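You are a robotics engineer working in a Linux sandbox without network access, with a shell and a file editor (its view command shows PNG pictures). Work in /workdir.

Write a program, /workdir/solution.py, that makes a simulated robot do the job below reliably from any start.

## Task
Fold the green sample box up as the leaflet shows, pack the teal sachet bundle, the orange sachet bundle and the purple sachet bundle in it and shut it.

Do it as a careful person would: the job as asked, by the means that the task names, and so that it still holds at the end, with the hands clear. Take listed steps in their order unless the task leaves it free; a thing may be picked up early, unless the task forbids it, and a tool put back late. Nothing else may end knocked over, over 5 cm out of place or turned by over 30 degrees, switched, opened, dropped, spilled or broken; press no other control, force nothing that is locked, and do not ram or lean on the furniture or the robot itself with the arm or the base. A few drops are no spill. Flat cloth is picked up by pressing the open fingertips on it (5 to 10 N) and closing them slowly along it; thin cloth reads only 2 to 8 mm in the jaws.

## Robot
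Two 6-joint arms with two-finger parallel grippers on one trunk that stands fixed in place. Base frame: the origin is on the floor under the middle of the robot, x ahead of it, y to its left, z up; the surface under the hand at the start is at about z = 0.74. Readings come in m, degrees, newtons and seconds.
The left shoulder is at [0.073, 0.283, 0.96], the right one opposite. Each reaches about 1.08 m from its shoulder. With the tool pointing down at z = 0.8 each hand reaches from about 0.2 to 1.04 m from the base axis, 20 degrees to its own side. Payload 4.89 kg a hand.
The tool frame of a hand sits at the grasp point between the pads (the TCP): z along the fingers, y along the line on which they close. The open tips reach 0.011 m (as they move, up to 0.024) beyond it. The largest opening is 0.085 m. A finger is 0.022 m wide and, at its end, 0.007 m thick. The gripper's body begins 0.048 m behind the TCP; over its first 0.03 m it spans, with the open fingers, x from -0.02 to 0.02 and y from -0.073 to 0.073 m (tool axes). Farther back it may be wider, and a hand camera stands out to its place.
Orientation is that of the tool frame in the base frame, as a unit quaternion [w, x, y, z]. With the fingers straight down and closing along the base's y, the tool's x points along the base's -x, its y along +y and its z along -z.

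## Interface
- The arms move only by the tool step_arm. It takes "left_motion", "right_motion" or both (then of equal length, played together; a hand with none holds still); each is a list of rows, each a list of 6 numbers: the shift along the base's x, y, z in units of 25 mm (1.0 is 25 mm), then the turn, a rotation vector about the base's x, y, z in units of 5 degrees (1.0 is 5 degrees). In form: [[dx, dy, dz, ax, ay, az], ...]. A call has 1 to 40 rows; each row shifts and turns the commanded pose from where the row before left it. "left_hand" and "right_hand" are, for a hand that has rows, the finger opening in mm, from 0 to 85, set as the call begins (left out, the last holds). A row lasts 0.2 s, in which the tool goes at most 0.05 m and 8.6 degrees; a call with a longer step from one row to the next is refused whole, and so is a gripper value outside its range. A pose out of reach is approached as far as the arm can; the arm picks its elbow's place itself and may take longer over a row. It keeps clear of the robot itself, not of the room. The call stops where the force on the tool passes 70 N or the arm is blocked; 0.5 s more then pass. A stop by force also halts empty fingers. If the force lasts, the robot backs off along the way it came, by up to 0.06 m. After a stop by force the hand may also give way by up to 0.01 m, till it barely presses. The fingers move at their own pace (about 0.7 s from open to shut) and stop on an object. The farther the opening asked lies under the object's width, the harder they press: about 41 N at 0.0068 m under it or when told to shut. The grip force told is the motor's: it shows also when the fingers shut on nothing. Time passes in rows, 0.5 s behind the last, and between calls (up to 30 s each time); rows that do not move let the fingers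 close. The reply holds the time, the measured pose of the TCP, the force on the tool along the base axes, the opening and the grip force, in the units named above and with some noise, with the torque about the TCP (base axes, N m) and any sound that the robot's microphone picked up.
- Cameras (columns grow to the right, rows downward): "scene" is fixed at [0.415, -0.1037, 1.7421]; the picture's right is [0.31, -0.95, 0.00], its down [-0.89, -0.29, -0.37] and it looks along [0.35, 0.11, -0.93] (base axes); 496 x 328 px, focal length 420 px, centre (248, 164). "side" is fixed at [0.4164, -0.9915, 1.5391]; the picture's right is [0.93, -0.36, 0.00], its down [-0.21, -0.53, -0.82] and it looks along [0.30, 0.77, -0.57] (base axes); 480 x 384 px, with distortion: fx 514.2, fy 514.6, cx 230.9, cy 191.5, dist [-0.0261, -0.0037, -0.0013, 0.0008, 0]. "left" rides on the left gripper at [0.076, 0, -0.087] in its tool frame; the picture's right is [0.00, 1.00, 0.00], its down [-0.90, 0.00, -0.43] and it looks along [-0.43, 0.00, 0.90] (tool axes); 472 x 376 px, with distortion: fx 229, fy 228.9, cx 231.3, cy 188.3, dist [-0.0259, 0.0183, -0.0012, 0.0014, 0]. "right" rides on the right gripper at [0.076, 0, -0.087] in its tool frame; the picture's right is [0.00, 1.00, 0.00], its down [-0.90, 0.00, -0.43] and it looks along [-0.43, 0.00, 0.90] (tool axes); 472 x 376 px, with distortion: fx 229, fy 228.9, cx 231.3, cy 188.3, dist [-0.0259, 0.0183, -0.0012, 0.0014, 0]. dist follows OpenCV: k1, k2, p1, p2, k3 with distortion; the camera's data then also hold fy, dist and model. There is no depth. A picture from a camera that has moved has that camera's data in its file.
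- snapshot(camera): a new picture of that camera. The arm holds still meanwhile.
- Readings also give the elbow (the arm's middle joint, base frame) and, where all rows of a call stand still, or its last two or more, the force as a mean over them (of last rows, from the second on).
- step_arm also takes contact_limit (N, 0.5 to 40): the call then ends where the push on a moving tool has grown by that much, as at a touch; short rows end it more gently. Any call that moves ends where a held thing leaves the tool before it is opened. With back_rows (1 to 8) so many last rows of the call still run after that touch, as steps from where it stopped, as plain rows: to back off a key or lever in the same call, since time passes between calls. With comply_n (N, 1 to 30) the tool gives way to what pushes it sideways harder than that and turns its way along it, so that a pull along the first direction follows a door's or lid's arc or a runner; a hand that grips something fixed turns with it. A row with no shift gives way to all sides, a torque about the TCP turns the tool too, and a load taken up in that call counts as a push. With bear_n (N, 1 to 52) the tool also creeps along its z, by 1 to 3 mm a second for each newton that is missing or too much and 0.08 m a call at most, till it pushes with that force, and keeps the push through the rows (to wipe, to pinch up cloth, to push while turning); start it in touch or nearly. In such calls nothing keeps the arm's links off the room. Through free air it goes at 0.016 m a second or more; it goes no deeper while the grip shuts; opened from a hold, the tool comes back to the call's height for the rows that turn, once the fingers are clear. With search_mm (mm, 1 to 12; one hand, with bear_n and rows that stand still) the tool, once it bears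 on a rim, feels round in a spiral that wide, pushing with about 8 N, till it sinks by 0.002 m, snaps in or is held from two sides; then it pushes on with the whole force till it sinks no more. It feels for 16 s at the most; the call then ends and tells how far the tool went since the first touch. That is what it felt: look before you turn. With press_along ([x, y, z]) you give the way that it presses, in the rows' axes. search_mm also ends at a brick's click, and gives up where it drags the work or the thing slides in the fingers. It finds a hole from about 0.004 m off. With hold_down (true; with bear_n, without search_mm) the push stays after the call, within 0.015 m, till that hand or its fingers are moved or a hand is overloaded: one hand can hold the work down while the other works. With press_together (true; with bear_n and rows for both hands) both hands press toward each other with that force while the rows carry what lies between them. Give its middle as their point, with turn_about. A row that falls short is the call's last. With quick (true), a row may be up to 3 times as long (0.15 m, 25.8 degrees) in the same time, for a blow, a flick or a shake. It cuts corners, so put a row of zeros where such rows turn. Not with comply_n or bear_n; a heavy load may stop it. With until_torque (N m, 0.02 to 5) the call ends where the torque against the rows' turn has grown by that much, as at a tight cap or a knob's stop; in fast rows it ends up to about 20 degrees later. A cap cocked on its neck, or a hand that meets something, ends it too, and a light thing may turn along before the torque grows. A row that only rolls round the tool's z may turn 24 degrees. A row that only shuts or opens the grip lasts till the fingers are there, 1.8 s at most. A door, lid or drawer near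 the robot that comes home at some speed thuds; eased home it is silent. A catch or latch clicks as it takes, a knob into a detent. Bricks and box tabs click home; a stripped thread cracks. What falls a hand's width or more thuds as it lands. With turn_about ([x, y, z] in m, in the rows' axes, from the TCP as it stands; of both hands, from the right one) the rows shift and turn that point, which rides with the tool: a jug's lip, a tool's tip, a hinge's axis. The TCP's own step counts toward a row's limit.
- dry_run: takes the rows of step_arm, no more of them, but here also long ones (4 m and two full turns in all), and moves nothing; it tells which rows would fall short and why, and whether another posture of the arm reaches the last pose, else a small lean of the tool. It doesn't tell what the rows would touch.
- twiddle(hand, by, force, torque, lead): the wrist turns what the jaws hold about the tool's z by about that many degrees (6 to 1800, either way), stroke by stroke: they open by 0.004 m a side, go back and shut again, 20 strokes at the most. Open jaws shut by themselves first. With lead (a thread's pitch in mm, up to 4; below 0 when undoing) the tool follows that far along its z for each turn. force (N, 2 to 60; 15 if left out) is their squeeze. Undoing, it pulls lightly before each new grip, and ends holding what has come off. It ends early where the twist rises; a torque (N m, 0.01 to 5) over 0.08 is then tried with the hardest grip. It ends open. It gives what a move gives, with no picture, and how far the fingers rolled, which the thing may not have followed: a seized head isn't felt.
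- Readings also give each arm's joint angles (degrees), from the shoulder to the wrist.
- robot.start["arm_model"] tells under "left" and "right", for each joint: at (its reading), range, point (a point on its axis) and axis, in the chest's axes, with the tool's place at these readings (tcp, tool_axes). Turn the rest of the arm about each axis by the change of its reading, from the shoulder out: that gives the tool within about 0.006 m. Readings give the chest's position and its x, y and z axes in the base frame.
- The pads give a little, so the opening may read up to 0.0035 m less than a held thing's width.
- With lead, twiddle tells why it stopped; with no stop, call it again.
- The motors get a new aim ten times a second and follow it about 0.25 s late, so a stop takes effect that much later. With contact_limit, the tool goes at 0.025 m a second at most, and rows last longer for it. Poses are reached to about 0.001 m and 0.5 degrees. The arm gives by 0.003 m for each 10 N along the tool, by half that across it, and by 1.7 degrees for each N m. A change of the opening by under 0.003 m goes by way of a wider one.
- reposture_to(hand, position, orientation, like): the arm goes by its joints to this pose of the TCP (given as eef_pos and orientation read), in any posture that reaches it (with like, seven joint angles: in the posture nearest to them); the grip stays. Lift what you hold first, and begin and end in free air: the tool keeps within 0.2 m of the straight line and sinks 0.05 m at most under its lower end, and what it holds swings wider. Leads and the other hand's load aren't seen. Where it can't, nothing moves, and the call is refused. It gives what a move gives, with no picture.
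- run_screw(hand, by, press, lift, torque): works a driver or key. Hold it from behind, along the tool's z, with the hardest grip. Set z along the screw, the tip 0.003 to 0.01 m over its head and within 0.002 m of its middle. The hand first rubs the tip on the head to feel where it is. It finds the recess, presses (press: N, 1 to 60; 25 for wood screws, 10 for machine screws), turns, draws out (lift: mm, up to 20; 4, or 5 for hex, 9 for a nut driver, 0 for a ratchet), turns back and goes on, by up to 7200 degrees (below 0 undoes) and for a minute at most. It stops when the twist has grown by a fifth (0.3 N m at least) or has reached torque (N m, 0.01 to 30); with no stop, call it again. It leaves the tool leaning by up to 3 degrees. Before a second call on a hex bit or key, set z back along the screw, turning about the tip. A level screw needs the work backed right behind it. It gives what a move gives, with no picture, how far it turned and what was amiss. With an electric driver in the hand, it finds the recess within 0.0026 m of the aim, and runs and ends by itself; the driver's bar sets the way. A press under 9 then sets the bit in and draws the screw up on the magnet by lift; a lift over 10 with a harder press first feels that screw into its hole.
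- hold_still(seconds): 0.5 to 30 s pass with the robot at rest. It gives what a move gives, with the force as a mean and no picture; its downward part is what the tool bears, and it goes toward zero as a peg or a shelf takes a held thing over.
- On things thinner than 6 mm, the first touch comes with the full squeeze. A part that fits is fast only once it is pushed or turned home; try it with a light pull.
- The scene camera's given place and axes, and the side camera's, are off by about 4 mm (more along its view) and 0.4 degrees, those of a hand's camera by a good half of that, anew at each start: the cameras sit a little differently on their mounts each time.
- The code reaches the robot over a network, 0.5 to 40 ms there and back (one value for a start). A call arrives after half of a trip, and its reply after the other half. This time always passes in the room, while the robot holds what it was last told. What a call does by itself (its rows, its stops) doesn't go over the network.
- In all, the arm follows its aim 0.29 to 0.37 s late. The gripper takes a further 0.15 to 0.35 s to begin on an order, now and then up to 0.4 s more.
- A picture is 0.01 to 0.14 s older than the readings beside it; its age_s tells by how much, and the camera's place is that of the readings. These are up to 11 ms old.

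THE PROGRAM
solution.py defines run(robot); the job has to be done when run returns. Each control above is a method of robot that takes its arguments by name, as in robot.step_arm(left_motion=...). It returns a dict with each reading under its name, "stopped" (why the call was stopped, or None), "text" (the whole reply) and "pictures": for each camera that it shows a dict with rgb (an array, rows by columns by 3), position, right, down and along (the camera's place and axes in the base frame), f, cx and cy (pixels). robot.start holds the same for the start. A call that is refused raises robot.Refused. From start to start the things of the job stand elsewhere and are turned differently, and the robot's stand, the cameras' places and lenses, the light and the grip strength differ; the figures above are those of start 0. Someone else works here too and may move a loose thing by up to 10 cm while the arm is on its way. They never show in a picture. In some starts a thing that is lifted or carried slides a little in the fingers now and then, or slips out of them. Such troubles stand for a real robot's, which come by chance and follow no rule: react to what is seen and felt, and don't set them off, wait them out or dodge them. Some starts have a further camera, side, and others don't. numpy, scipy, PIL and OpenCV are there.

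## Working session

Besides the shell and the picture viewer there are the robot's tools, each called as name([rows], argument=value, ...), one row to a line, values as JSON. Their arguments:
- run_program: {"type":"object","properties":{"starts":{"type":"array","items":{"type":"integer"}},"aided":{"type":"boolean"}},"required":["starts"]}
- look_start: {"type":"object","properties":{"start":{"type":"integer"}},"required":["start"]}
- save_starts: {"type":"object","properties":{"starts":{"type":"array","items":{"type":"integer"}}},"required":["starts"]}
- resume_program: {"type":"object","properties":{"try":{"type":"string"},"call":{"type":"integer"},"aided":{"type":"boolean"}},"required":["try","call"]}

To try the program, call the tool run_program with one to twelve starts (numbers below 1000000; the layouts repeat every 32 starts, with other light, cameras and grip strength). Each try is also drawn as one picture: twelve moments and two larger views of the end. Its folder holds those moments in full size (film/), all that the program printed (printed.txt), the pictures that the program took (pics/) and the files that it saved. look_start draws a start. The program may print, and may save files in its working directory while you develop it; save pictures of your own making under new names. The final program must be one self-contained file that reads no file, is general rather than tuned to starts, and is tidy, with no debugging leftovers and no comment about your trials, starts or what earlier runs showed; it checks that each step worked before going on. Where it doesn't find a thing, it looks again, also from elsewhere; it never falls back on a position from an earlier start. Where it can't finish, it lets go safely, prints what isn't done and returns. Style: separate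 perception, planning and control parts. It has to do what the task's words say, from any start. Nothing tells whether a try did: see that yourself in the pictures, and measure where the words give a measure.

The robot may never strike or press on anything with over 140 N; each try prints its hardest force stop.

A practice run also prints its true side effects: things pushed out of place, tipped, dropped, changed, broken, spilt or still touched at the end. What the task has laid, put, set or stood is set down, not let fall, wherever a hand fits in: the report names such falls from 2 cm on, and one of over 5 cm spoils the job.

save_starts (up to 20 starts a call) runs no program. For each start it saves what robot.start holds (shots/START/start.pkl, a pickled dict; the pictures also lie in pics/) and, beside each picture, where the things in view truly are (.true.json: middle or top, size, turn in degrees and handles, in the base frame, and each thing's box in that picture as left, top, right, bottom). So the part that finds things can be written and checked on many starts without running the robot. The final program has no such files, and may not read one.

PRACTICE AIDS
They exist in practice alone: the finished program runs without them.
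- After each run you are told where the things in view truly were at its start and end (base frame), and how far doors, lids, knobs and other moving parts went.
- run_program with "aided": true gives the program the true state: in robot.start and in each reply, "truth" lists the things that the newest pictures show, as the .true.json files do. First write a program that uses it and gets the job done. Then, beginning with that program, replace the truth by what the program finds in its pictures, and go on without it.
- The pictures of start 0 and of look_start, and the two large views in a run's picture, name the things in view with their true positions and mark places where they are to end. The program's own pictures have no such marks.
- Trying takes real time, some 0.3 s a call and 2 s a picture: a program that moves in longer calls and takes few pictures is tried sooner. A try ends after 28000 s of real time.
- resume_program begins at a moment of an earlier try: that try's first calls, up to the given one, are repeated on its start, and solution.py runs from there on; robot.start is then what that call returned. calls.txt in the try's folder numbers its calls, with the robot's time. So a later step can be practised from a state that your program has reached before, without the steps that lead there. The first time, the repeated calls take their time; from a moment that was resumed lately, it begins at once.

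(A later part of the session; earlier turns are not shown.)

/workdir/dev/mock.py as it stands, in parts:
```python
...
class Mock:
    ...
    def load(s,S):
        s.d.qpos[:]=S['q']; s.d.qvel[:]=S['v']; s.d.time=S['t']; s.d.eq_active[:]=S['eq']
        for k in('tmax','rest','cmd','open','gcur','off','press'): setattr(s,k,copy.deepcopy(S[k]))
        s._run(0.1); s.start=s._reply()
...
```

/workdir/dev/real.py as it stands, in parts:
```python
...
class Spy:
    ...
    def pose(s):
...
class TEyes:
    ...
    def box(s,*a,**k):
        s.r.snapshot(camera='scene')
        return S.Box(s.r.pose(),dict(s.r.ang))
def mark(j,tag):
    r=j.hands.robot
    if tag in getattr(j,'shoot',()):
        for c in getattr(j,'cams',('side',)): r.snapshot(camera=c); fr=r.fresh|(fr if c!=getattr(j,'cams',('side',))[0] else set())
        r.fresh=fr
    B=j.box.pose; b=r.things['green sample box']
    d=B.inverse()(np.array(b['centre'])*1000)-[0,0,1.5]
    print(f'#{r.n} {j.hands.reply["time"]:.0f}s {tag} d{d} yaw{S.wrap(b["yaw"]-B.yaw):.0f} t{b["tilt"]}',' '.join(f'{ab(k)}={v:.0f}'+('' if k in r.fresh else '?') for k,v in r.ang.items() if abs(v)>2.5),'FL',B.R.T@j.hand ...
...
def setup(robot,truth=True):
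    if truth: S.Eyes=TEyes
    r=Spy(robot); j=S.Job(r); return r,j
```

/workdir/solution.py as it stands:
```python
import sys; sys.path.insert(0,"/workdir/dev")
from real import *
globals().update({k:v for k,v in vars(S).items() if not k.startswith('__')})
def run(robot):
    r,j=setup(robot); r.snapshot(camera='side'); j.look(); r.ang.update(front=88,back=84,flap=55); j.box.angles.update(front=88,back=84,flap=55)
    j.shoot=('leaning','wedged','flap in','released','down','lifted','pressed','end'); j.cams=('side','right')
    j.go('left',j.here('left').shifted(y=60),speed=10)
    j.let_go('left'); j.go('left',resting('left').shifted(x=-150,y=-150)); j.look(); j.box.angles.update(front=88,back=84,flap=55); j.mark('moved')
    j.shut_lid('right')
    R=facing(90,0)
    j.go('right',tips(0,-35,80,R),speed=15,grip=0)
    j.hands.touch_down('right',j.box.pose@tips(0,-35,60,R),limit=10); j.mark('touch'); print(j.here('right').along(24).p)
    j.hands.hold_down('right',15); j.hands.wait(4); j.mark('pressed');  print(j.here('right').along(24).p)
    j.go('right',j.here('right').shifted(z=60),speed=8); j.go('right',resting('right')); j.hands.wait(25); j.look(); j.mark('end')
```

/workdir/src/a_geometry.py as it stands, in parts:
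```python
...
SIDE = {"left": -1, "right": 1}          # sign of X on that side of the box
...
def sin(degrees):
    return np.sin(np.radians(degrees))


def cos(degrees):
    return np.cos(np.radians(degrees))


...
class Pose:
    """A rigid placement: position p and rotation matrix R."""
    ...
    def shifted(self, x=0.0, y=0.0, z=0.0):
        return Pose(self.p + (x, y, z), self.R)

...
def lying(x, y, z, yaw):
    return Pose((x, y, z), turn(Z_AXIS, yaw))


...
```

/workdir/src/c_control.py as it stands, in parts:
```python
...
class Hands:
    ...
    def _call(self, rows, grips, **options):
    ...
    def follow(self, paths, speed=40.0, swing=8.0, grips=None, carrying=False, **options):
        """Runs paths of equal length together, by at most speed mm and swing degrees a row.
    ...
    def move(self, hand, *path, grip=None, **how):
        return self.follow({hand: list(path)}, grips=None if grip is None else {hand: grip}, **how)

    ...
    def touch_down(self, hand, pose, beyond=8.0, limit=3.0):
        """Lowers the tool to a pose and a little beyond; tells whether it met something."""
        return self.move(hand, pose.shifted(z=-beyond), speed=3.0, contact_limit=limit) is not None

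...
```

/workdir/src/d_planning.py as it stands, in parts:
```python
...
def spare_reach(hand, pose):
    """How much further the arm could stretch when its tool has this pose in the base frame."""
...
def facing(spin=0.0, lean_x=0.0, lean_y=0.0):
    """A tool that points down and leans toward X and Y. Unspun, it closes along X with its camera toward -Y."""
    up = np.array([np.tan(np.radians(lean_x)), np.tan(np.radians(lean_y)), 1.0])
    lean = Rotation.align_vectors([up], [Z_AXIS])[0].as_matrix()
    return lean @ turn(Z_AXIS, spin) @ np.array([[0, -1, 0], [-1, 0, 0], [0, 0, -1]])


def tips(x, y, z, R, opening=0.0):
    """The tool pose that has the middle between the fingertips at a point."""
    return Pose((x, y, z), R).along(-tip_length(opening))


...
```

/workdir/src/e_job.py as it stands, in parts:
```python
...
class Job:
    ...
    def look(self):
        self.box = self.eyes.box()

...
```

View /workdir/dev/a.png

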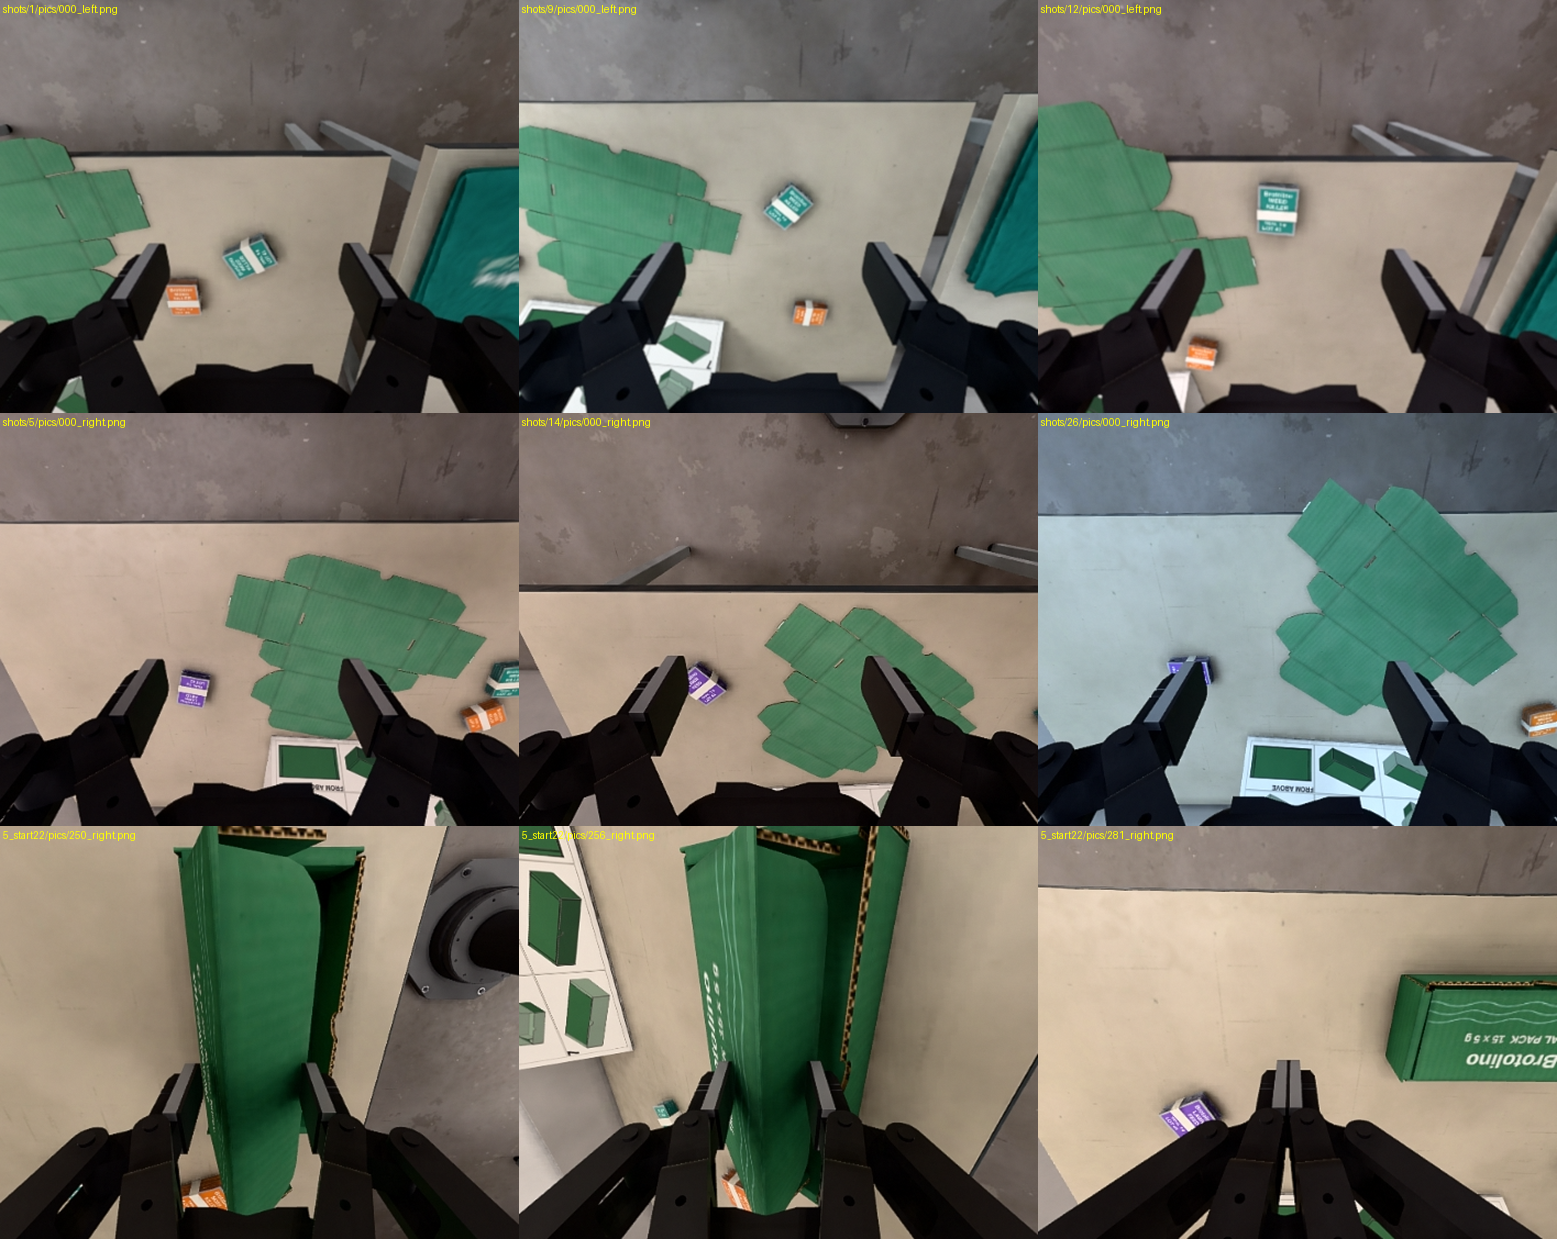

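```bash
cd /workdir; for r in 003 004 005 006 007 008; do echo "=== $r"; grep -v '^import\|^from' runs/${r}_start0/solution.py | tail -22 | cut -c1-200; cut -c1-170 runs/${r}_start0/printed.txt | head -14; done 2>/dev/null | head -170
```

```text
=== 003
    r=A.go(left=([0.6,0.45,1.05],DOWN),right=([0.6,-0.3,1.05],DOWN))
    print(r['text']); print(r.keys(), list(r['pictures']))
    # blank from above
    for cam,tg in (([0.72,-0.05,1.06],[0.75,-0.05,0.74]),([0.68,-0.17,0.93],[0.72,-0.17,0.74]),([0.82,-0.08,0.95],[0.86,-0.08,0.74])):
        r=A.go(right=campose(np.array(cam),tg,[0,1,0])); 
        print(r['right_eef_pos'],A.cmd['right'][0], list(r['pictures']))
        s=robot.snapshot(camera='right')
    print(s['text'],s.keys())
    r=A.go(right=([0.7,-0.2,1.1],DOWN))
    for cam,tg in (([0.87,-0.12,1.07],[1.15,-0.14,0.87]),([0.93,-0.06,1.03],[1.15,-0.06,0.88]),([0.93,-0.2,1.03],[1.15,-0.2,0.88])):
        r=A.go(right=campose(np.array(cam),tg,[0,1,0])); 
        print(r['right_eef_pos'],A.cmd['right'][0])
        s=robot.snapshot(camera='right')
    r=A.go(right=([0.65,-0.1,1.0],DOWN))
    r=A.go(left=campose(np.array([0.65,0.13,1.03]),[0.65,-0.1,1.05],[1,0,0]))
    robot.snapshot(camera='left')
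    A.go(right=([0.65,-0.1,1.0],DOWN@rot([0,0,1],90)))
    robot.snapshot(camera='left')
    A.go(right=([0.65,-0.1,1.0],DOWN@rot([0,0,1],90)),rh=0)
    r=A.go(right=([0.65,-0.1,1.0],DOWN@rot([0,0,1],90)),rh=0)
    robot.snapshot(camera='left')
    print(r['text'])
Traceback (most recent call last):
  File "solution.py", line 1, in <module>
    from lib0 import *
ModuleNotFoundError: No module named 'lib0'
=== 004
    r=A.go(left=([0.6,0.45,1.05],DOWN),right=([0.6,-0.3,1.05],DOWN))
    print(r['text']); print(r.keys(), list(r['pictures']))
    # blank from above
    for cam,tg in (([0.72,-0.05,1.06],[0.75,-0.05,0.74]),([0.68,-0.17,0.93],[0.72,-0.17,0.74]),([0.82,-0.08,0.95],[0.86,-0.08,0.74])):
        r=A.go(right=campose(np.array(cam),tg,[0,1,0])); 
        print(r['right_eef_pos'],A.cmd['right'][0], list(r['pictures']))
        s=robot.snapshot(camera='right')
    print(s['text'],s.keys())
    r=A.go(right=([0.7,-0.2,1.1],DOWN))
    for cam,tg in (([0.87,-0.12,1.07],[1.15,-0.14,0.87]),([0.93,-0.06,1.03],[1.15,-0.06,0.88]),([0.93,-0.2,1.03],[1.15,-0.2,0.88])):
        r=A.go(right=campose(np.array(cam),tg,[0,1,0])); 
        print(r['right_eef_pos'],A.cmd['right'][0])
        s=robot.snapshot(camera='right')
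    r=A.go(right=([0.65,-0.1,1.0],DOWN))
    r=A.go(left=campose(np.array([0.65,0.13,1.03]),[0.65,-0.1,1.05],[1,0,0]))
    robot.snapshot(camera='left')
    A.go(right=([0.65,-0.1,1.0],DOWN@rot([0,0,1],90)))
    robot.snapshot(camera='left')
    A.go(right=([0.65,-0.1,1.0],DOWN@rot([0,0,1],90)),rh=0)
    r=A.go(right=([0.65,-0.1,1.0],DOWN@rot([0,0,1],90)),rh=0)
    robot.snapshot(camera='left')
    print(r['text'])
/workdir/runs/004_start0
dict_keys(['stopped', 'text', 'time', 'left_eef_pos', 'left_orientation', 'left_force', 'left_moment', 'left_opening', 'left_grasp_force', 'left_joint angles', 'left_elbo
['Refused', 'start']
time: 1.4
left_eef_pos: [0.5992, 0.4507, 1.0495]
left_orientation: [0.002, 0.0, 1.0, -0.002]
left_force: [0.4, -0.2, 0.4]
left_moment: [-0.01, 0.0, -0.02]
left_opening: 0.085
left_grasp_force: 0.0
left_joint angles: [-17.7, 5.5, 0.0, 98.0, 103.6, 89.8, -17.7]
left_elbow: [0.0996, 0.4272, 1.3802]
right_eef_pos: [0.5996, -0.3009, 1.0489]
right_orientation: [0.0, 0.0, 1.0, 0.0]
=== 005
    A.go(left=tip(-70,0,40,RL),right=tip(245,25,40,RR),lh=0,rh=0); show('go','left'); show('go','right')
    still('left'); show('still','left'); show('still','right'); A.sync()
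    A.go(left=tip(-70,0,15,RL),right=tip(245,25,10,RR)); show('go','left'); show('go','right')
    A.sync()
    A.go(right=tip(245,25,-5,RR),v=0.001,contact_limit=3); show('touch','right'); print(A.last['text'][:300])
    still('right'); show('still','right'); A.sync()
    p,R=A.pose('right'); z0=(p[2]-0.024-0.74)*1000
    A.go(right=tip(245,25,z0+1,RR)); show('up','right')
    A.go(left=tip(-70,0,-5,RL),v=0.001,contact_limit=3); show('touch','left');A.sync()
    p,R=A.cmd['left']; A.go(left=(p-[0,0,0.003],R)); still('left'); show('press','left')
    still('left'); show('press','left')
    still('right'); show('other','left')
    A.sync()
    A.go(right=tip(225,25,z0+1,RR),v=0.001,contact_limit=3); show('side','right'); still('right'); show('still','right')
    p,R=A.pose('right'); x0=(B.T@(p-o))[0]*1000
    print('x0',x0)
    for dx,dz in((1,2),(1.5,5),(2.5,10),(5,18),(10,26),(20,35),(35,40),(50,40),(65,40),(80,40)):
        A.sync(); A.go(right=tip(x0-dx,25,z0+dz,RR),v=0.002); still('right'); show('arc','right')
    robot.snapshot(camera='left'); robot.snapshot(camera='side'); s=robot.snapshot(camera='scene'); print(ang(s))
    A.sync(); A.go(right=tip(x0+20,25,z0+40,RR),v=0.02); show('back','right')
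    for i in range(3):
        A.last=robot.hold_still(seconds=3); show('wait','left')
go left tip [-70.5  -2.   42.4] cmd [-70.  -0.  40.] F [0.3 0.1 0.5] None  ([0.701, -0.052, 0.741], -75.0, 0)
go right tip [245.3  23.7  39.6] cmd [245.  25.  40.] F [-0.2 -0.6  0.4] None  ([0.701, -0.052, 0.741], -75.0, 0)
still left tip [-71.   -1.7  42.3] cmd [-70.  -0.  40.] F [0.1 0.2 0.1] None  ([0.701, -0.052, 0.741], -75.0, 0)
still right tip [245.4  23.7  39.7] cmd [245.  25.  40.] F [-0.1 -0.2 -0.1] None  ([0.701, -0.052, 0.741], -75.0, 0)
go left tip [-69.8  -1.   14.7] cmd [-70.  -0.  15.] F [-0.4 -0.1  0.2] None  ([0.701, -0.052, 0.741], -75.0, 0)
go right tip [245.   24.5  11.1] cmd [245.  25.  10.] F [-0.4  0.3  0.6] None  ([0.701, -0.052, 0.741], -75.0, 0)
stopped stopped in row 13 (right hand): the force on the tool changed by as much as was asked; the commanded pose now lies on the row's line, as far along as the tool got
touch right tip [244.   25.3  -0.2] cmd [244.   25.3  -0.2] F [ 0.1 -0.5  0.9] stopped in row 13 (right hand): the force on the tool changed by as much as was asked; the 
time: 8.0
left_eef_pos: [0.6795, 0.0251, 0.7764]
left_orientation: [0.028, -0.127, 0.968, -0.214]
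left_force: [0.2, 0.6, 0.9]
left_moment: [0.03, -0.02, -0.03]
left_opening: 0.0
=== 006
    x.go(h,[(225,25,0.2,RR)],v=0.002,contact_limit=4); x.show('side',h)
    A.last=robot.step_arm(right_motion=[[0]*6]*3+[[0,0,1.5/25,0,0,0]]*10,bear_n=5,press_along=list(x.B@[-1,0,0])); x.show('bear',h); print(A.last['text'][:200].split('left_')[0])
    A.last=robot.step_arm(right_motion=[[0,0,1.5/25,0,0,0]]*10,bear_n=3,press_along=list(x.B@[-1,0,0])); x.show('bear',h)
    q=x.at(h)
    for xx in (200,185,170,155,140,125,110):
        x.go(h,[(xx,25,30,RR)],v=0.005); x.still(h); x.show('push',h)
    robot.snapshot(camera='side'); s=robot.snapshot(camera='scene'); print(x.angs(s))
    x.go(h,[(240,25,30,RR)],v=0.02); x.show('back',h)
    for i in range(3):
        A.last=robot.hold_still(seconds=3); x.show('wait','left')
    robot.snapshot(camera='side'); s=robot.snapshot(camera='scene'); print(x.angs(s))
    # front wall
    RF=DOWN
    x.go(h,[(240,25,150,RR),(70,-125,150,RF),(70,-125,8,RF)]); x.go(h,[(70,-125,-4,RF)],v=0.002,contact_limit=2); x.show('touch',h)
    x.go(h,[(70,-105,0.2,RF)],v=0.002,contact_limit=4); x.show('side',h)
    A.last=robot.step_arm(right_motion=[[0]*6]*3+[[0,0,1.5/25,0,0,0]]*10,bear_n=5,press_along=list(x.B@[0,1,0])); x.show('bear',h)
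    A.last=robot.step_arm(right_motion=[[0,0,1.5/25,0,0,0]]*10,bear_n=3,press_along=list(x.B@[0,1,0])); x.show('bear',h)
    for yy in (-95,-85,-75,-65,-60,-50,-40,-30):
        x.go(h,[(70,yy,35,RF)],v=0.005); x.still(h); x.show('push',h)
        x.go(h,[(70,-115,35,RF)],v=0.02); x.show('   back',h)
    for i in range(3):
        A.last=robot.hold_still(seconds=5); x.show('wait','left')
(0, 0, 0) [ 0.1  0.2 -0.7] | (0, 0, 0) [ 0.1  0.1 -0.6] | (0, 0, 1) [-0.2  0.2  0.3] | (0, 0, 1) [ 0.4 -0.8 -0.6] | (0, 0, -1) [ 0.2 -0.1 -0.8] | (0, 0, -1) [ 0.2 -0.9  0
20 hold l [-59.1   1.9   3.6] F [-1.4 -0.3 14.8]   (array([0., 0., 1.]), -75.0, 0)
23 touch r [244.1  25.5  -0.2] F [ 0.3  0.2 -0.2] stopped in r  (array([0., 0., 1.]), -75.0, 0)
26 side r [226.4  25.3   0.2] F [ 0.2 -0.3  0.2] stopped in r  (array([-3., -0.,  1.]), -75.0, 0)
29 bear r [206.2  25.   14.9] F [ 0.1 -0.1 -0.4]   (array([-8.,  0.,  1.]), -75.0, 0)
time: 29.0

32 bear r [196.5  25.3  29.3] F [0.1 0.1 0.1]   (array([-8.,  0.,  1.]), -75.0, 0)
34 push r [199.7  24.6  30.4] F [-0.1 -0.2  0. ]   (array([-8.,  0.,  1.]), -75.0, 0)
36 push r [184.   25.5  30.7] F [-0.1 -0.1 -0.2]   (array([-8.,  0.,  1.]), -75.0, 0)
38 push r [171.1  24.7  30.6] F [0.  0.  0.1]   (array([-8.,  0.,  1.]), -75.0, 0)
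41 push r [155.   23.9  29.6] F [ 0.1  0.  -0.2]   (array([-8.,  0.,  1.]), -75.0, 0)
44 push r [140.3  25.3  29.6] F [-0.1  0.1 -0.2]   (array([-8.,  0.,  1.]), -75.0, 0)
46 push r [124.9  25.6  29.9] F [ 0.   0.2 -0. ]   (array([-8.,  0.,  1.]), -75.0, 0)
=== 007
    x.go(h,[(225,25,0.2,RR)],v=0.002,contact_limit=4); x.show('side',h); x.show('l','left')
    A.last=robot.step_arm(right_motion=[[0]*6]*3,bear_n=5,press_along=list(x.B@[-1,0,0])); x.show('bear',h)
    A.last=robot.step_arm(right_motion=[[0]*6]*2+[[0,0,1/25,0,0,0]]*10,bear_n=5,press_along=list(x.B@[-1,0,0])); x.show('bear',h)
    A.last=robot.step_arm(right_motion=[[0,0,1.5/25,0,0,0]]*10,bear_n=3,press_along=list(x.B@[-1,0,0])); x.show('bear',h); x.show('l','left')
    for xx in (200,170,140,110):
        x.go(h,[(xx,25,30,RR)],v=0.005); x.still(h); x.show('push',h)
    robot.snapshot(camera='side'); s=robot.snapshot(camera='scene'); print(x.angs(s))
    x.go(h,[(240,25,30,RR)],v=0.02); x.show('back',h)
    for i in range(2):
        A.last=robot.hold_still(seconds=3); x.show('wait','left')
    robot.snapshot(camera='side'); s=robot.snapshot(camera='scene'); print(x.angs(s))
    # front wall
    RF=DOWN
    x.go(h,[(240,25,150,RR),(70,-122,150,RF),(70,-122,8,RF)]); x.go(h,[(70,-122,-4,RF)],v=0.002,contact_limit=2); x.show('touch',h)
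    x.go(h,[(70,-105,0.2,RF)],v=0.002,contact_limit=4); x.show('side',h)
    A.last=robot.step_arm(right_motion=[[0]*6]*3+[[0,0,1/25,0,0,0]]*10,bear_n=5,press_along=list(x.B@[0,1,0])); x.show('bear',h)
    A.last=robot.step_arm(right_motion=[[0,0,1.5/25,0,0,0]]*10,bear_n=3,press_along=list(x.B@[0,1,0])); x.show('bear',h)
    for yy in (-95,-80,-60,-45,-30):
        x.go(h,[(70,yy,35,RF)],v=0.005); x.still(h); x.show('push',h)
        x.go(h,[(70,-115,35,RF)],v=0.02); x.show('   back',h)
    for i in range(2):
        A.last=robot.hold_still(seconds=5); x.show('wait','left')
6 hold l [-53.7   3.9   3.4] F [-4.4 -0.7 13.9]   (array([3., 1., 1.]), -75.0, 0)
```

```bash
cd /workdir; cat >> src/d_planning.py <<'E'


def viewpoint(target, R, distance):
    """The tool pose that has a target in the part of its camera's picture that the fingers leave free."""
    return Pose(np.asarray(target) - R @ (distance * np.array([-sin(7), 0, cos(7)]) + CAMERA_PLACE), R)
E
sed -i 's/^BUNDLE = .*/&\nCAMERA_PLACE = np.array([76.0, 0.0, -87.0])   # of a hand camera, in the tool frame/' src/a_geometry.py
python3 - <<'E'
import sys; sys.path.insert(0,'dev')
from real import *
globals().update({k:v for k,v in vars(S).items() if not k.startswith('__')})
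for x in(630,750,850):
  B=lying(x,0,740,-90)
  for h,s in SIDE.items():
    for R,d in((facing(90*s,24*s,-12),420),(facing(90*s,24*s,-20),400),(facing(0,20*s,-25),420),(facing(45*s,24*s,-15),400)):
        p=viewpoint((20*s,40,20),R,d); print(x,h,p.p,p(CAMERA_PLACE),round(spare_reach(h,B@p)))
E
cat > solution.py <<'E'
import sys; sys.path.insert(0,"/workdir/dev")
from real import *
globals().update({k:v for k,v in vars(S).items() if not k.startswith('__')})
def run(robot):
    t0=time.time(); print('clock',t0%10000)
    r,j=setup(robot); j.look(); H=j.hands
    c=j.box.pose((0,50,0)); F=lying(min(c[0],800),c[1],740,-90)
    for spin,lx,ly,d in((0,22,-28,420),(90,26,-20,400),(45,35,-10,330)):
        H.follow({h:[F@viewpoint((25*s,0,0),facing(spin*s,lx*s,ly),d)] for h,s in SIDE.items()},grips={'left':0,'right':0})
        for h in SIDE: r.snapshot(camera=h)
    H.follow({h:[F@tips(300*s,-100,200,facing())] for h,s in SIDE.items()}); j.look()
    c=j.box.pose((0,40,0)); R=F.R@facing()
    for op,f in((0,5),(70,10)):
        p=tips(*c[:2],743,R,op)
        H.move('right',p.shifted(z=80),p.shifted(z=10),grip=op,speed=25); H.touch_down('right',p); j.mark('down')
        rows=[[0]*6]*4+[[0,-.2,0,0,0,0 if op==0 else .6]]*10
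        H._call({'right':rows},{},bear_n=f,press_along=[0,0,-1]); H.aim['right']=H.pose('right'); r.snapshot(camera='right'); j.mark('dragged')
        H.move('right',H.pose('right').shifted(z=60))
    print('clock',time.time()%10000,time.time()-t0)
E
```

```text
630 left [-129.   -23.9  325.7] [-233.3  -37.4  373.4] 298
630 left [-114.6  -59.6  299.3] [-218.1  -82.1  345.4] 367
630 left [-125.   -69.7  313.9] [-147.1 -174.1  358.3] 381
630 left [-125.8  -16.   307.3] [-206.8  -86.1  350.5] 313
630 right [129.  -23.9 325.7] [233.3 -37.4 373.4] 298
630 right [114.6 -59.6 299.3] [218.1 -82.1 345.4] 367
630 right [125.  -69.7 313.9] [ 147.1 -174.1  358.3] 381
630 right [125.8 -16.  307.3] [206.8 -86.1 350.5] 313
750 left [-129.   -23.9  325.7] [-233.3  -37.4  373.4] 199
750 left [-114.6  -59.6  299.3] [-218.1  -82.1  345.4] 269
750 left [-125.   -69.7  313.9] [-147.1 -174.1  358.3] 286
750 left [-125.8  -16.   307.3] [-206.8  -86.1  350.5] 212
750 right [129.  -23.9 325.7] [233.3 -37.4 373.4] 199
750 right [114.6 -59.6 299.3] [218.1 -82.1 345.4] 269
750 right [125.  -69.7 313.9] [ 147.1 -174.1  358.3] 286
750 right [125.8 -16.  307.3] [206.8 -86.1 350.5] 212
850 left [-129.   -23.9  325.7] [-233.3  -37.4  373.4] 112
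850 left [-114.6  -59.6  299.3] [-218.1  -82.1  345.4] 181
850 left [-125.   -69.7  313.9] [-147.1 -174.1  358.3] 201
850 left [-125.8  -16.   307.3] [-206.8  -86.1  350.5] 123
850 right [129.  -23.9 325.7] [233.3 -37.4 373.4] 112
850 right [114.6 -59.6 299.3] [218.1 -82.1 345.4] 181
850 right [125.  -69.7 313.9] [ 147.1 -174.1  358.3] 201
850 right [125.8 -16.  307.3] [206.8 -86.1 350.5] 123
```

run_program(starts=[26,2,9], aided=true)

```text
start 26: the program ran to its end; ended at 28 s after 22 calls; force stops 0; side effects: none; picture: runs/036_start26/film.png
truly, at the start (base frame, m): green sample box middle [0.757, -0.049, 0.741], turned -128.0 degrees; teal sachet bundle middle [0.78, 0.288, 0.751], turned 38.0 degrees; green sample box inside top [0.76, -0.051, 0.743], turned -128.0 degrees; orange sachet bundle middle [1.011, 0.248, 0.751], turned -161.0 degrees; purple sachet bundle middle [0.887, -0.429, 0.751], turned -88.0 degrees; green sample box right inner wall middle [0.635, -0.203, 0.741], turned to 0.0 degrees (shut 90.0, open 0.0); green sample box right back ear middle [0.739, -0.197, 0.741], turned to 0.0 degrees (shut 90.0, open 0.0); green sample box right wall top middle [0.653, -0.18, 0.741], turned to -0.0 degrees (shut 90.0, open 0.0); green sample box right outer wall middle [0.672, -0.155, 0.741], turned to -0.0 degrees (shut 90.0, open 0.0); green sample box right lid wing middle [0.807, -0.238, 0.741], turned to 0.0 degrees (shut 90.0, open 0.0); green sample box right front ear middle [0.617, -0.101, 0.741], turned to -0.0 degrees (shut 90.0, open 0.0); green sample box back wall middle [0.819, -0.098, 0.741], turned to -0.0 degrees (shut 90.0, open 0.0); green sample box lid middle [0.879, -0.146, 0.741], turned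 to -0.0 degrees (shut 90.0, open 0.0); green sample box front wall middle [0.695, 0.0, 0.741], turned to 0.0 degrees (shut 90.0, open 0.0); green sample box left front ear middle [0.775, 0.099, 0.741], turned to -0.0 degrees (shut 90.0, open 0.0); green sample box tuck flap middle [0.937, -0.191, 0.741], turned to -0.0 degrees (shut 90.0, open 0.0)
truly, at the end (base frame, m): green sample box middle [0.752, -0.105, 0.742], turned -122.0 degrees; teal sachet bundle middle [0.78, 0.288, 0.751], turned 38.0 degrees; green sample box inside top [0.755, -0.108, 0.743], turned -122.0 degrees; orange sachet bundle middle [1.011, 0.248, 0.751], turned -161.0 degrees; purple sachet bundle middle [0.887, -0.429, 0.751], turned -88.0 degrees; green sample box back wall middle [0.819, -0.148, 0.741], turned to 0.0 degrees (shut 90.0, open 0.0); green sample box lid middle [0.884, -0.189, 0.742], turned to 0.0 degrees (shut 90.0, open 0.0); green sample box front wall middle [0.685, -0.063, 0.742], turned to 0.1 degrees (shut 90.0, open 0.0); green sample box left back ear middle [0.885, -0.039, 0.742], turned to 0.1 degrees (shut 90.0, open 0.0); green sample box right back ear middle [0.75, -0.254, 0.742], turned to 0.4 degrees (shut 90.0, open 0.0); green sample box left outer wall middle [0.824, 0.01, 0.742], turned to 0.0 degrees (shut 90.0, open 0.0); green sample box right outer wall middle [0.679, -0.221, 0.742], turned to 0.2 degrees (shut 90.0, open 0.0); green sample box left lid wing middle [0.947, -0.09, 0.742], turned to 0.1 degrees (shut 90.0, open 0.0); green sample box right lid wing middle [0.822, -0.288, 0.742], turned to 0.1 degrees (shut 90.0, open 0.0); green sample box left wall top middle [0.841, 0.036, 0.742], turned to 0.0 degrees (shut 90.0, open 0.0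); green sample box left front ear middle [0.754, 0.044, 0.742], turned to 0.0 degrees (shut 90.0, open 0.0)
truly, parts that move: green sample box right inner wall turns from 90 (shut) to 0 (open) degrees: 0 at the start, 0 to 0 on the way, 0 at the end; green sample box right back ear turns from 90 (shut) to 0 (open) degrees: 0 at the start, 0 to 0.4 on the way, 0.4 at the end; green sample box right wall top turns from 90 (shut) to 0 (open) degrees: -0 at the start, -0 to -0 on the way, -0 at the end; green sample box right outer wall turns from 90 (shut) to 0 (open) degrees: -0 at the start, -0 to 0.2 on the way, 0.2 at the end; green sample box right lid wing turns from 90 (shut) to 0 (open) degrees: 0 at the start, 0 to 0.1 on the way, 0.1 at the end; green sample box right front ear turns from 90 (shut) to 0 (open) degrees: -0 at the start, -0 to -0 on the way, 0 at the end; green sample box back wall turns from 90 (shut) to 0 (open) degrees: -0 at the start, -0 to -0 on the way, 0 at the end; green sample box lid turns from 90 (shut) to 0 (open) degrees: -0 at the start, -0 to -0 on the way, 0 at the end
clock 1554.226440191269
#14 15s down d[-0.1  0.1 -0.5] yaw0 t0  FL [0.4 0.4 0.6] FR [ 0.3 -0.3  0.8] sp108
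#16 18s dragged d[13.6 13.5  0.5] yaw0 t0  FL [-0.4  0.3  0.2] FR [-0.2 -1.5  4. ] sp999
#19 23s down d[13.6 13.5  0.5] yaw0 t0  FL [-0.8  0.2  0.3] FR [-0.7  0.4  1.1] sp109
#21 27s dragged d[47.  30.8 -0.5] yaw6 t0  FL [1.2 0.1 0.3] FR [-2.5 -2.1 11.4] sp999
clock 1622.3399982452393 68.11356043815613

start 2: the program ran to its end; ended at 29 s after 23 calls; force stops 0; side effects: none; picture: runs/036_start2/film.png
truly, at the start (base frame, m): green sample box middle [0.808, -0.042, 0.741], turned 144.0 degrees; teal sachet bundle middle [0.778, 0.309, 0.751], turned -162.0 degrees; green sample box inside top [0.806, -0.045, 0.743], turned 144.0 degrees; orange sachet bundle middle [0.905, 0.241, 0.751], turned 114.0 degrees; purple sachet bundle middle [0.874, -0.304, 0.751], turned 73.0 degrees; green sample box right inner wall middle [0.65, 0.075, 0.741], turned to 0.0 degrees (shut 90.0, open 0.0); green sample box right wall top middle [0.674, 0.057, 0.741], turned to 0.0 degrees (shut 90.0, open 0.0); green sample box right front ear middle [0.752, 0.096, 0.741], turned to -0.0 degrees (shut 90.0, open 0.0); green sample box right outer wall middle [0.699, 0.039, 0.741], turned to -0.0 degrees (shut 90.0, open 0.0); green sample box right lid wing middle [0.621, -0.099, 0.741], turned to 0.0 degrees (shut 90.0, open 0.0); green sample box right back ear middle [0.66, -0.029, 0.741], turned to 0.0 degrees (shut 90.0, open 0.0); green sample box tuck flap middle [0.672, -0.228, 0.741], turned to -0.0 degrees (shut 90.0, open 0.0); green sample box lid middle [0.715, -0.168, 0.741], turned to -0.0 degrees (shut 90.0, open 0.0); green sample box back wall middle [0.761, -0.106, 0.741], turned to -0.0 degrees (shut 90.0, open 0.0); green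 sample box front wall middle [0.855, 0.021, 0.741], turned to 0.0 degrees (shut 90.0, open 0.0); green sample box left lid wing middle [0.809, -0.238, 0.741], turned to 0.0 degrees (shut 90.0, open 0.0)
truly, at the end (base frame, m): green sample box middle [0.8, -0.092, 0.742], turned 151.0 degrees; teal sachet bundle middle [0.778, 0.309, 0.751], turned -162.0 degrees; green sample box inside top [0.798, -0.095, 0.743], turned 151.0 degrees; orange sachet bundle middle [0.905, 0.241, 0.751], turned 114.0 degrees; purple sachet bundle middle [0.876, -0.305, 0.751], turned 73.0 degrees; green sample box back wall middle [0.762, -0.161, 0.741], turned to 0.0 degrees (shut 90.0, open 0.0); green sample box front wall middle [0.837, -0.023, 0.742], turned to 0.1 degrees (shut 90.0, open 0.0); green sample box lid middle [0.725, -0.229, 0.742], turned to 0.0 degrees (shut 90.0, open 0.0); green sample box right back ear middle [0.651, -0.099, 0.742], turned to 0.2 degrees (shut 90.0, open 0.0); green sample box left back ear middle [0.874, -0.221, 0.742], turned to 0.0 degrees (shut 90.0, open 0.0); green sample box right outer wall middle [0.68, -0.027, 0.742], turned to 0.0 degrees (shut 90.0, open 0.0); green sample box left outer wall middle [0.919, -0.157, 0.742], turned to 0.2 degrees (shut 90.0, open 0.0); green sample box right front ear middle [0.725, 0.037, 0.742], turned to 0.0 degrees (shut 90.0, open 0.0); green sample box right lid wing middle [0.622, -0.174, 0.742], turned to 0.0 degrees (shut 90.0, open 0.0); green sample box right wall top middle [0.653, -0.012, 0.742], turned to -0.0 degrees (shut 90.0, open 0.0); green sample box left lid wing middle [0.827, -0.286, 0.742], turned to 0.3 degrees (shut 90.0, open 0.0)
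truly, parts that move: green sample box right inner wall turns from 90 (shut) to 0 (open) degrees: 0 at the start, 0 to 0 on the way, 0 at the end; green sample box right wall top turns from 90 (shut) to 0 (open) degrees: 0 at the start, 0 to 0 on the way, -0 at the end; green sample box right front ear turns from 90 (shut) to 0 (open) degrees: -0 at the start, -0 to -0 on the way, 0 at the end; green sample box right outer wall turns from 90 (shut) to 0 (open) degrees: -0 at the start, -0 to -0 on the way, 0 at the end; green sample box right lid wing turns from 90 (shut) to 0 (open) degrees: 0 at the start, 0 to 0 on the way, 0 at the end; green sample box right back ear turns from 90 (shut) to 0 (open) degrees: 0 at the start, 0 to 0.2 on the way, 0.2 at the end; green sample box tuck flap turns from 90 (shut) to 0 (open) degrees: -0 at the start, -0 to -0 on the way, -0 at the end; green sample box lid turns from 90 (shut) to 0 (open) degrees: -0 at the start, -0 to -0 on the way, 0 at the end
clock 1554.0746726989746
#14 15s down d[ 0.3 -0.1 -0.5] yaw0 t0  FL [0.  0.1 0.2] FR [ 0.1 -0.7  0.2] sp112
#16 18s dragged d[-14.6  15.    0.5] yaw0 t0  FL [0.1 0.2 0.8] FR [ 1.7 -1.3  3.2] sp999
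#19 23s down d[-14.6  15.   -0.5] yaw0 t0  FL [0.3 0.2 0.5] FR [-0.1 -0.6  1. ] sp113
#21 27s dragged d[-23.   44.8  -0.5] yaw7 t0  FL [-0.  -0.1 -0.4] FR [ 1.7 -4.2 10.7] sp999
   STOP stopped in row 2 (right hand): the held thing left the tool; the commanded pose is now the measured one
clock 1624.0978395938873 70.02316951751709

start 9: the program ran to its end; ended at 30 s after 23 calls; force stops 0; side effects: none; picture: runs/036_start9/film.png
truly, at the start (base frame, m): green sample box middle [0.744, -0.015, 0.741], turned -107.0 degrees; teal sachet bundle middle [0.742, 0.294, 0.751], turned 138.0 degrees; green sample box inside top [0.748, -0.016, 0.743], turned -107.0 degrees; orange sachet bundle middle [1.002, 0.347, 0.751], turned 84.0 degrees; purple sachet bundle middle [0.852, -0.275, 0.751], turned 39.0 degrees; green sample box right inner wall middle [0.688, -0.204, 0.741], turned to 0.0 degrees (shut 90.0, open 0.0); green sample box right wall top middle [0.697, -0.175, 0.741], turned to 0.0 degrees (shut 90.0, open 0.0); green sample box right front ear middle [0.633, -0.115, 0.741], turned to -0.0 degrees (shut 90.0, open 0.0); green sample box left front ear middle [0.706, 0.129, 0.741], turned to -0.0 degrees (shut 90.0, open 0.0); green sample box right outer wall middle [0.705, -0.145, 0.741], turned to -0.0 degrees (shut 90.0, open 0.0); green sample box left inner wall middle [0.8, 0.174, 0.741], turned to 0.0 degrees (shut 90.0, open 0.0); green sample box left wall top middle [0.792, 0.145, 0.741], turned to -0.0 degrees (shut 90.0, open 0.0); green sample box right back ear middle [0.782, -0.159, 0.741], turned to 0.0 degrees (shut 90.0, open 0.0); green sample box left outer wall middle [0.783, 0.115, 0.741], turned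 to -0.0 degrees (shut 90.0, open 0.0); green sample box front wall middle [0.669, 0.007, 0.741], turned to 0.0 degrees (shut 90.0, open 0.0); green sample box right lid wing middle [0.861, -0.172, 0.741], turned to 0.0 degrees (shut 90.0, open 0.0)
truly, at the end (base frame, m): green sample box middle [0.739, -0.064, 0.742], turned -101.0 degrees; teal sachet bundle middle [0.742, 0.294, 0.751], turned 138.0 degrees; green sample box inside top [0.743, -0.065, 0.743], turned -101.0 degrees; orange sachet bundle middle [1.002, 0.347, 0.751], turned 84.0 degrees; purple sachet bundle middle [0.852, -0.276, 0.751], turned 39.0 degrees; green sample box back wall middle [0.816, -0.079, 0.741], turned to 0.0 degrees (shut 90.0, open 0.0); green sample box lid middle [0.892, -0.094, 0.742], turned to 0.0 degrees (shut 90.0, open 0.0); green sample box front wall middle [0.661, -0.049, 0.742], turned to 0.1 degrees (shut 90.0, open 0.0); green sample box left back ear middle [0.839, 0.046, 0.742], turned to 0.0 degrees (shut 90.0, open 0.0); green sample box right back ear middle [0.79, -0.204, 0.742], turned to 0.1 degrees (shut 90.0, open 0.0); green sample box left outer wall middle [0.765, 0.069, 0.742], turned to 0.4 degrees (shut 90.0, open 0.0); green sample box right outer wall middle [0.713, -0.198, 0.742], turned to 0.1 degrees (shut 90.0, open 0.0); green sample box left lid wing middle [0.915, 0.02, 0.742], turned to 0.0 degrees (shut 90.0, open 0.0); green sample box right lid wing middle [0.87, -0.209, 0.742], turned to 0.0 degrees (shut 90.0, open 0.0); green sample box left wall top middle [0.771, 0.1, 0.742], turned to -0.0 degrees (shut 90.0, open 0.0); green sample box right wall top middle [0.707, -0.228, 0.742], turned to 0.0 degrees (shut 90.0, open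 0.0)
truly, parts that move: green sample box right inner wall turns from 90 (shut) to 0 (open) degrees: 0 at the start, 0 to 0 on the way, -0 at the end; green sample box right wall top turns from 90 (shut) to 0 (open) degrees: 0 at the start, 0 to 0 on the way, 0 at the end; green sample box right front ear turns from 90 (shut) to 0 (open) degrees: -0 at the start, -0 to -0 on the way, 0 at the end; green sample box left front ear turns from 90 (shut) to 0 (open) degrees: -0 at the start, -0 to -0 on the way, 0 at the end; green sample box right outer wall turns from 90 (shut) to 0 (open) degrees: -0 at the start, -0 to 0.1 on the way, 0.1 at the end; green sample box left inner wall turns from 90 (shut) to 0 (open) degrees: 0 at the start, 0 to 0 on the way, 0 at the end; green sample box left wall top turns from 90 (shut) to 0 (open) degrees: -0 at the start, -0 to -0 on the way, -0 at the end; green sample box right back ear turns from 90 (shut) to 0 (open) degrees: 0 at the start, 0 to 0.1 on the way, 0.1 at the end
clock 1554.1059849262238
#14 16s down d[ 0.   0.  -0.5] yaw-0 t0  FL [0.2 0.1 0.4] FR [-0.4  0.6  1. ] sp92
#16 20s dragged d[18.2  5.4  0.5] yaw2 t0  FL [ 0.9 -0.1  0.2] FR [-1.1 -0.4  5.4] sp999
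#19 25s down d[18.2  5.4  0.5] yaw2 t0  FL [ 0.8  0.2 -0.1] FR [-1.1 -1.3  1.3] sp93
#21 28s dragged d[48.4  9.2 -0.5] yaw6 t0  FL [ 1.1  0.3 -0.5] FR [-3.6 -0.5 11.5] sp999
   STOP stopped in row 2 (right hand): the held thing left the tool; the commanded pose is now the measured one
clock 1623.357310295105 69.2513279914856
```

```bash
cd /workdir; ls runs/036_start9/pics/*.png | tr '\n' ' '; python3 - <<'E'
import sys,glob; sys.path.insert(0,'dev')
from real import *; import vis,cv2
globals().update({k:v for k,v in vars(S).items() if not k.startswith('__')})
fs=sorted(glob.glob('runs/036_start9/pics/*_right.png')+glob.glob('runs/036_start9/pics/*_left.png'))
ims=[vis.load(f)['rgb'] for f in fs[-8:-2]]
top=np.vstack([np.hstack(ims[0::2]),np.hstack(ims[1::2])])
cv2.imwrite('dev/a.png',top[...,::-1])
E
```

```text
runs/036_start9/pics/000_left.png runs/036_start9/pics/000_right.png runs/036_start9/pics/000_scene.png runs/036_start9/pics/000_side.png runs/036_start9/pics/001_scene.png runs/036_start9/pics/003_left.png runs/036_start9/pics/004_right.png runs/036_start9/pics/007_left.png runs/036_start9/pics/008_right.png runs/036_start9/pics/010_left.png runs/036_start9/pics/011_right.png runs/036_start9/pics/013_scene.png runs/036_start9/pics/018_right.png runs/036_start9/pics/025_right.png 
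```

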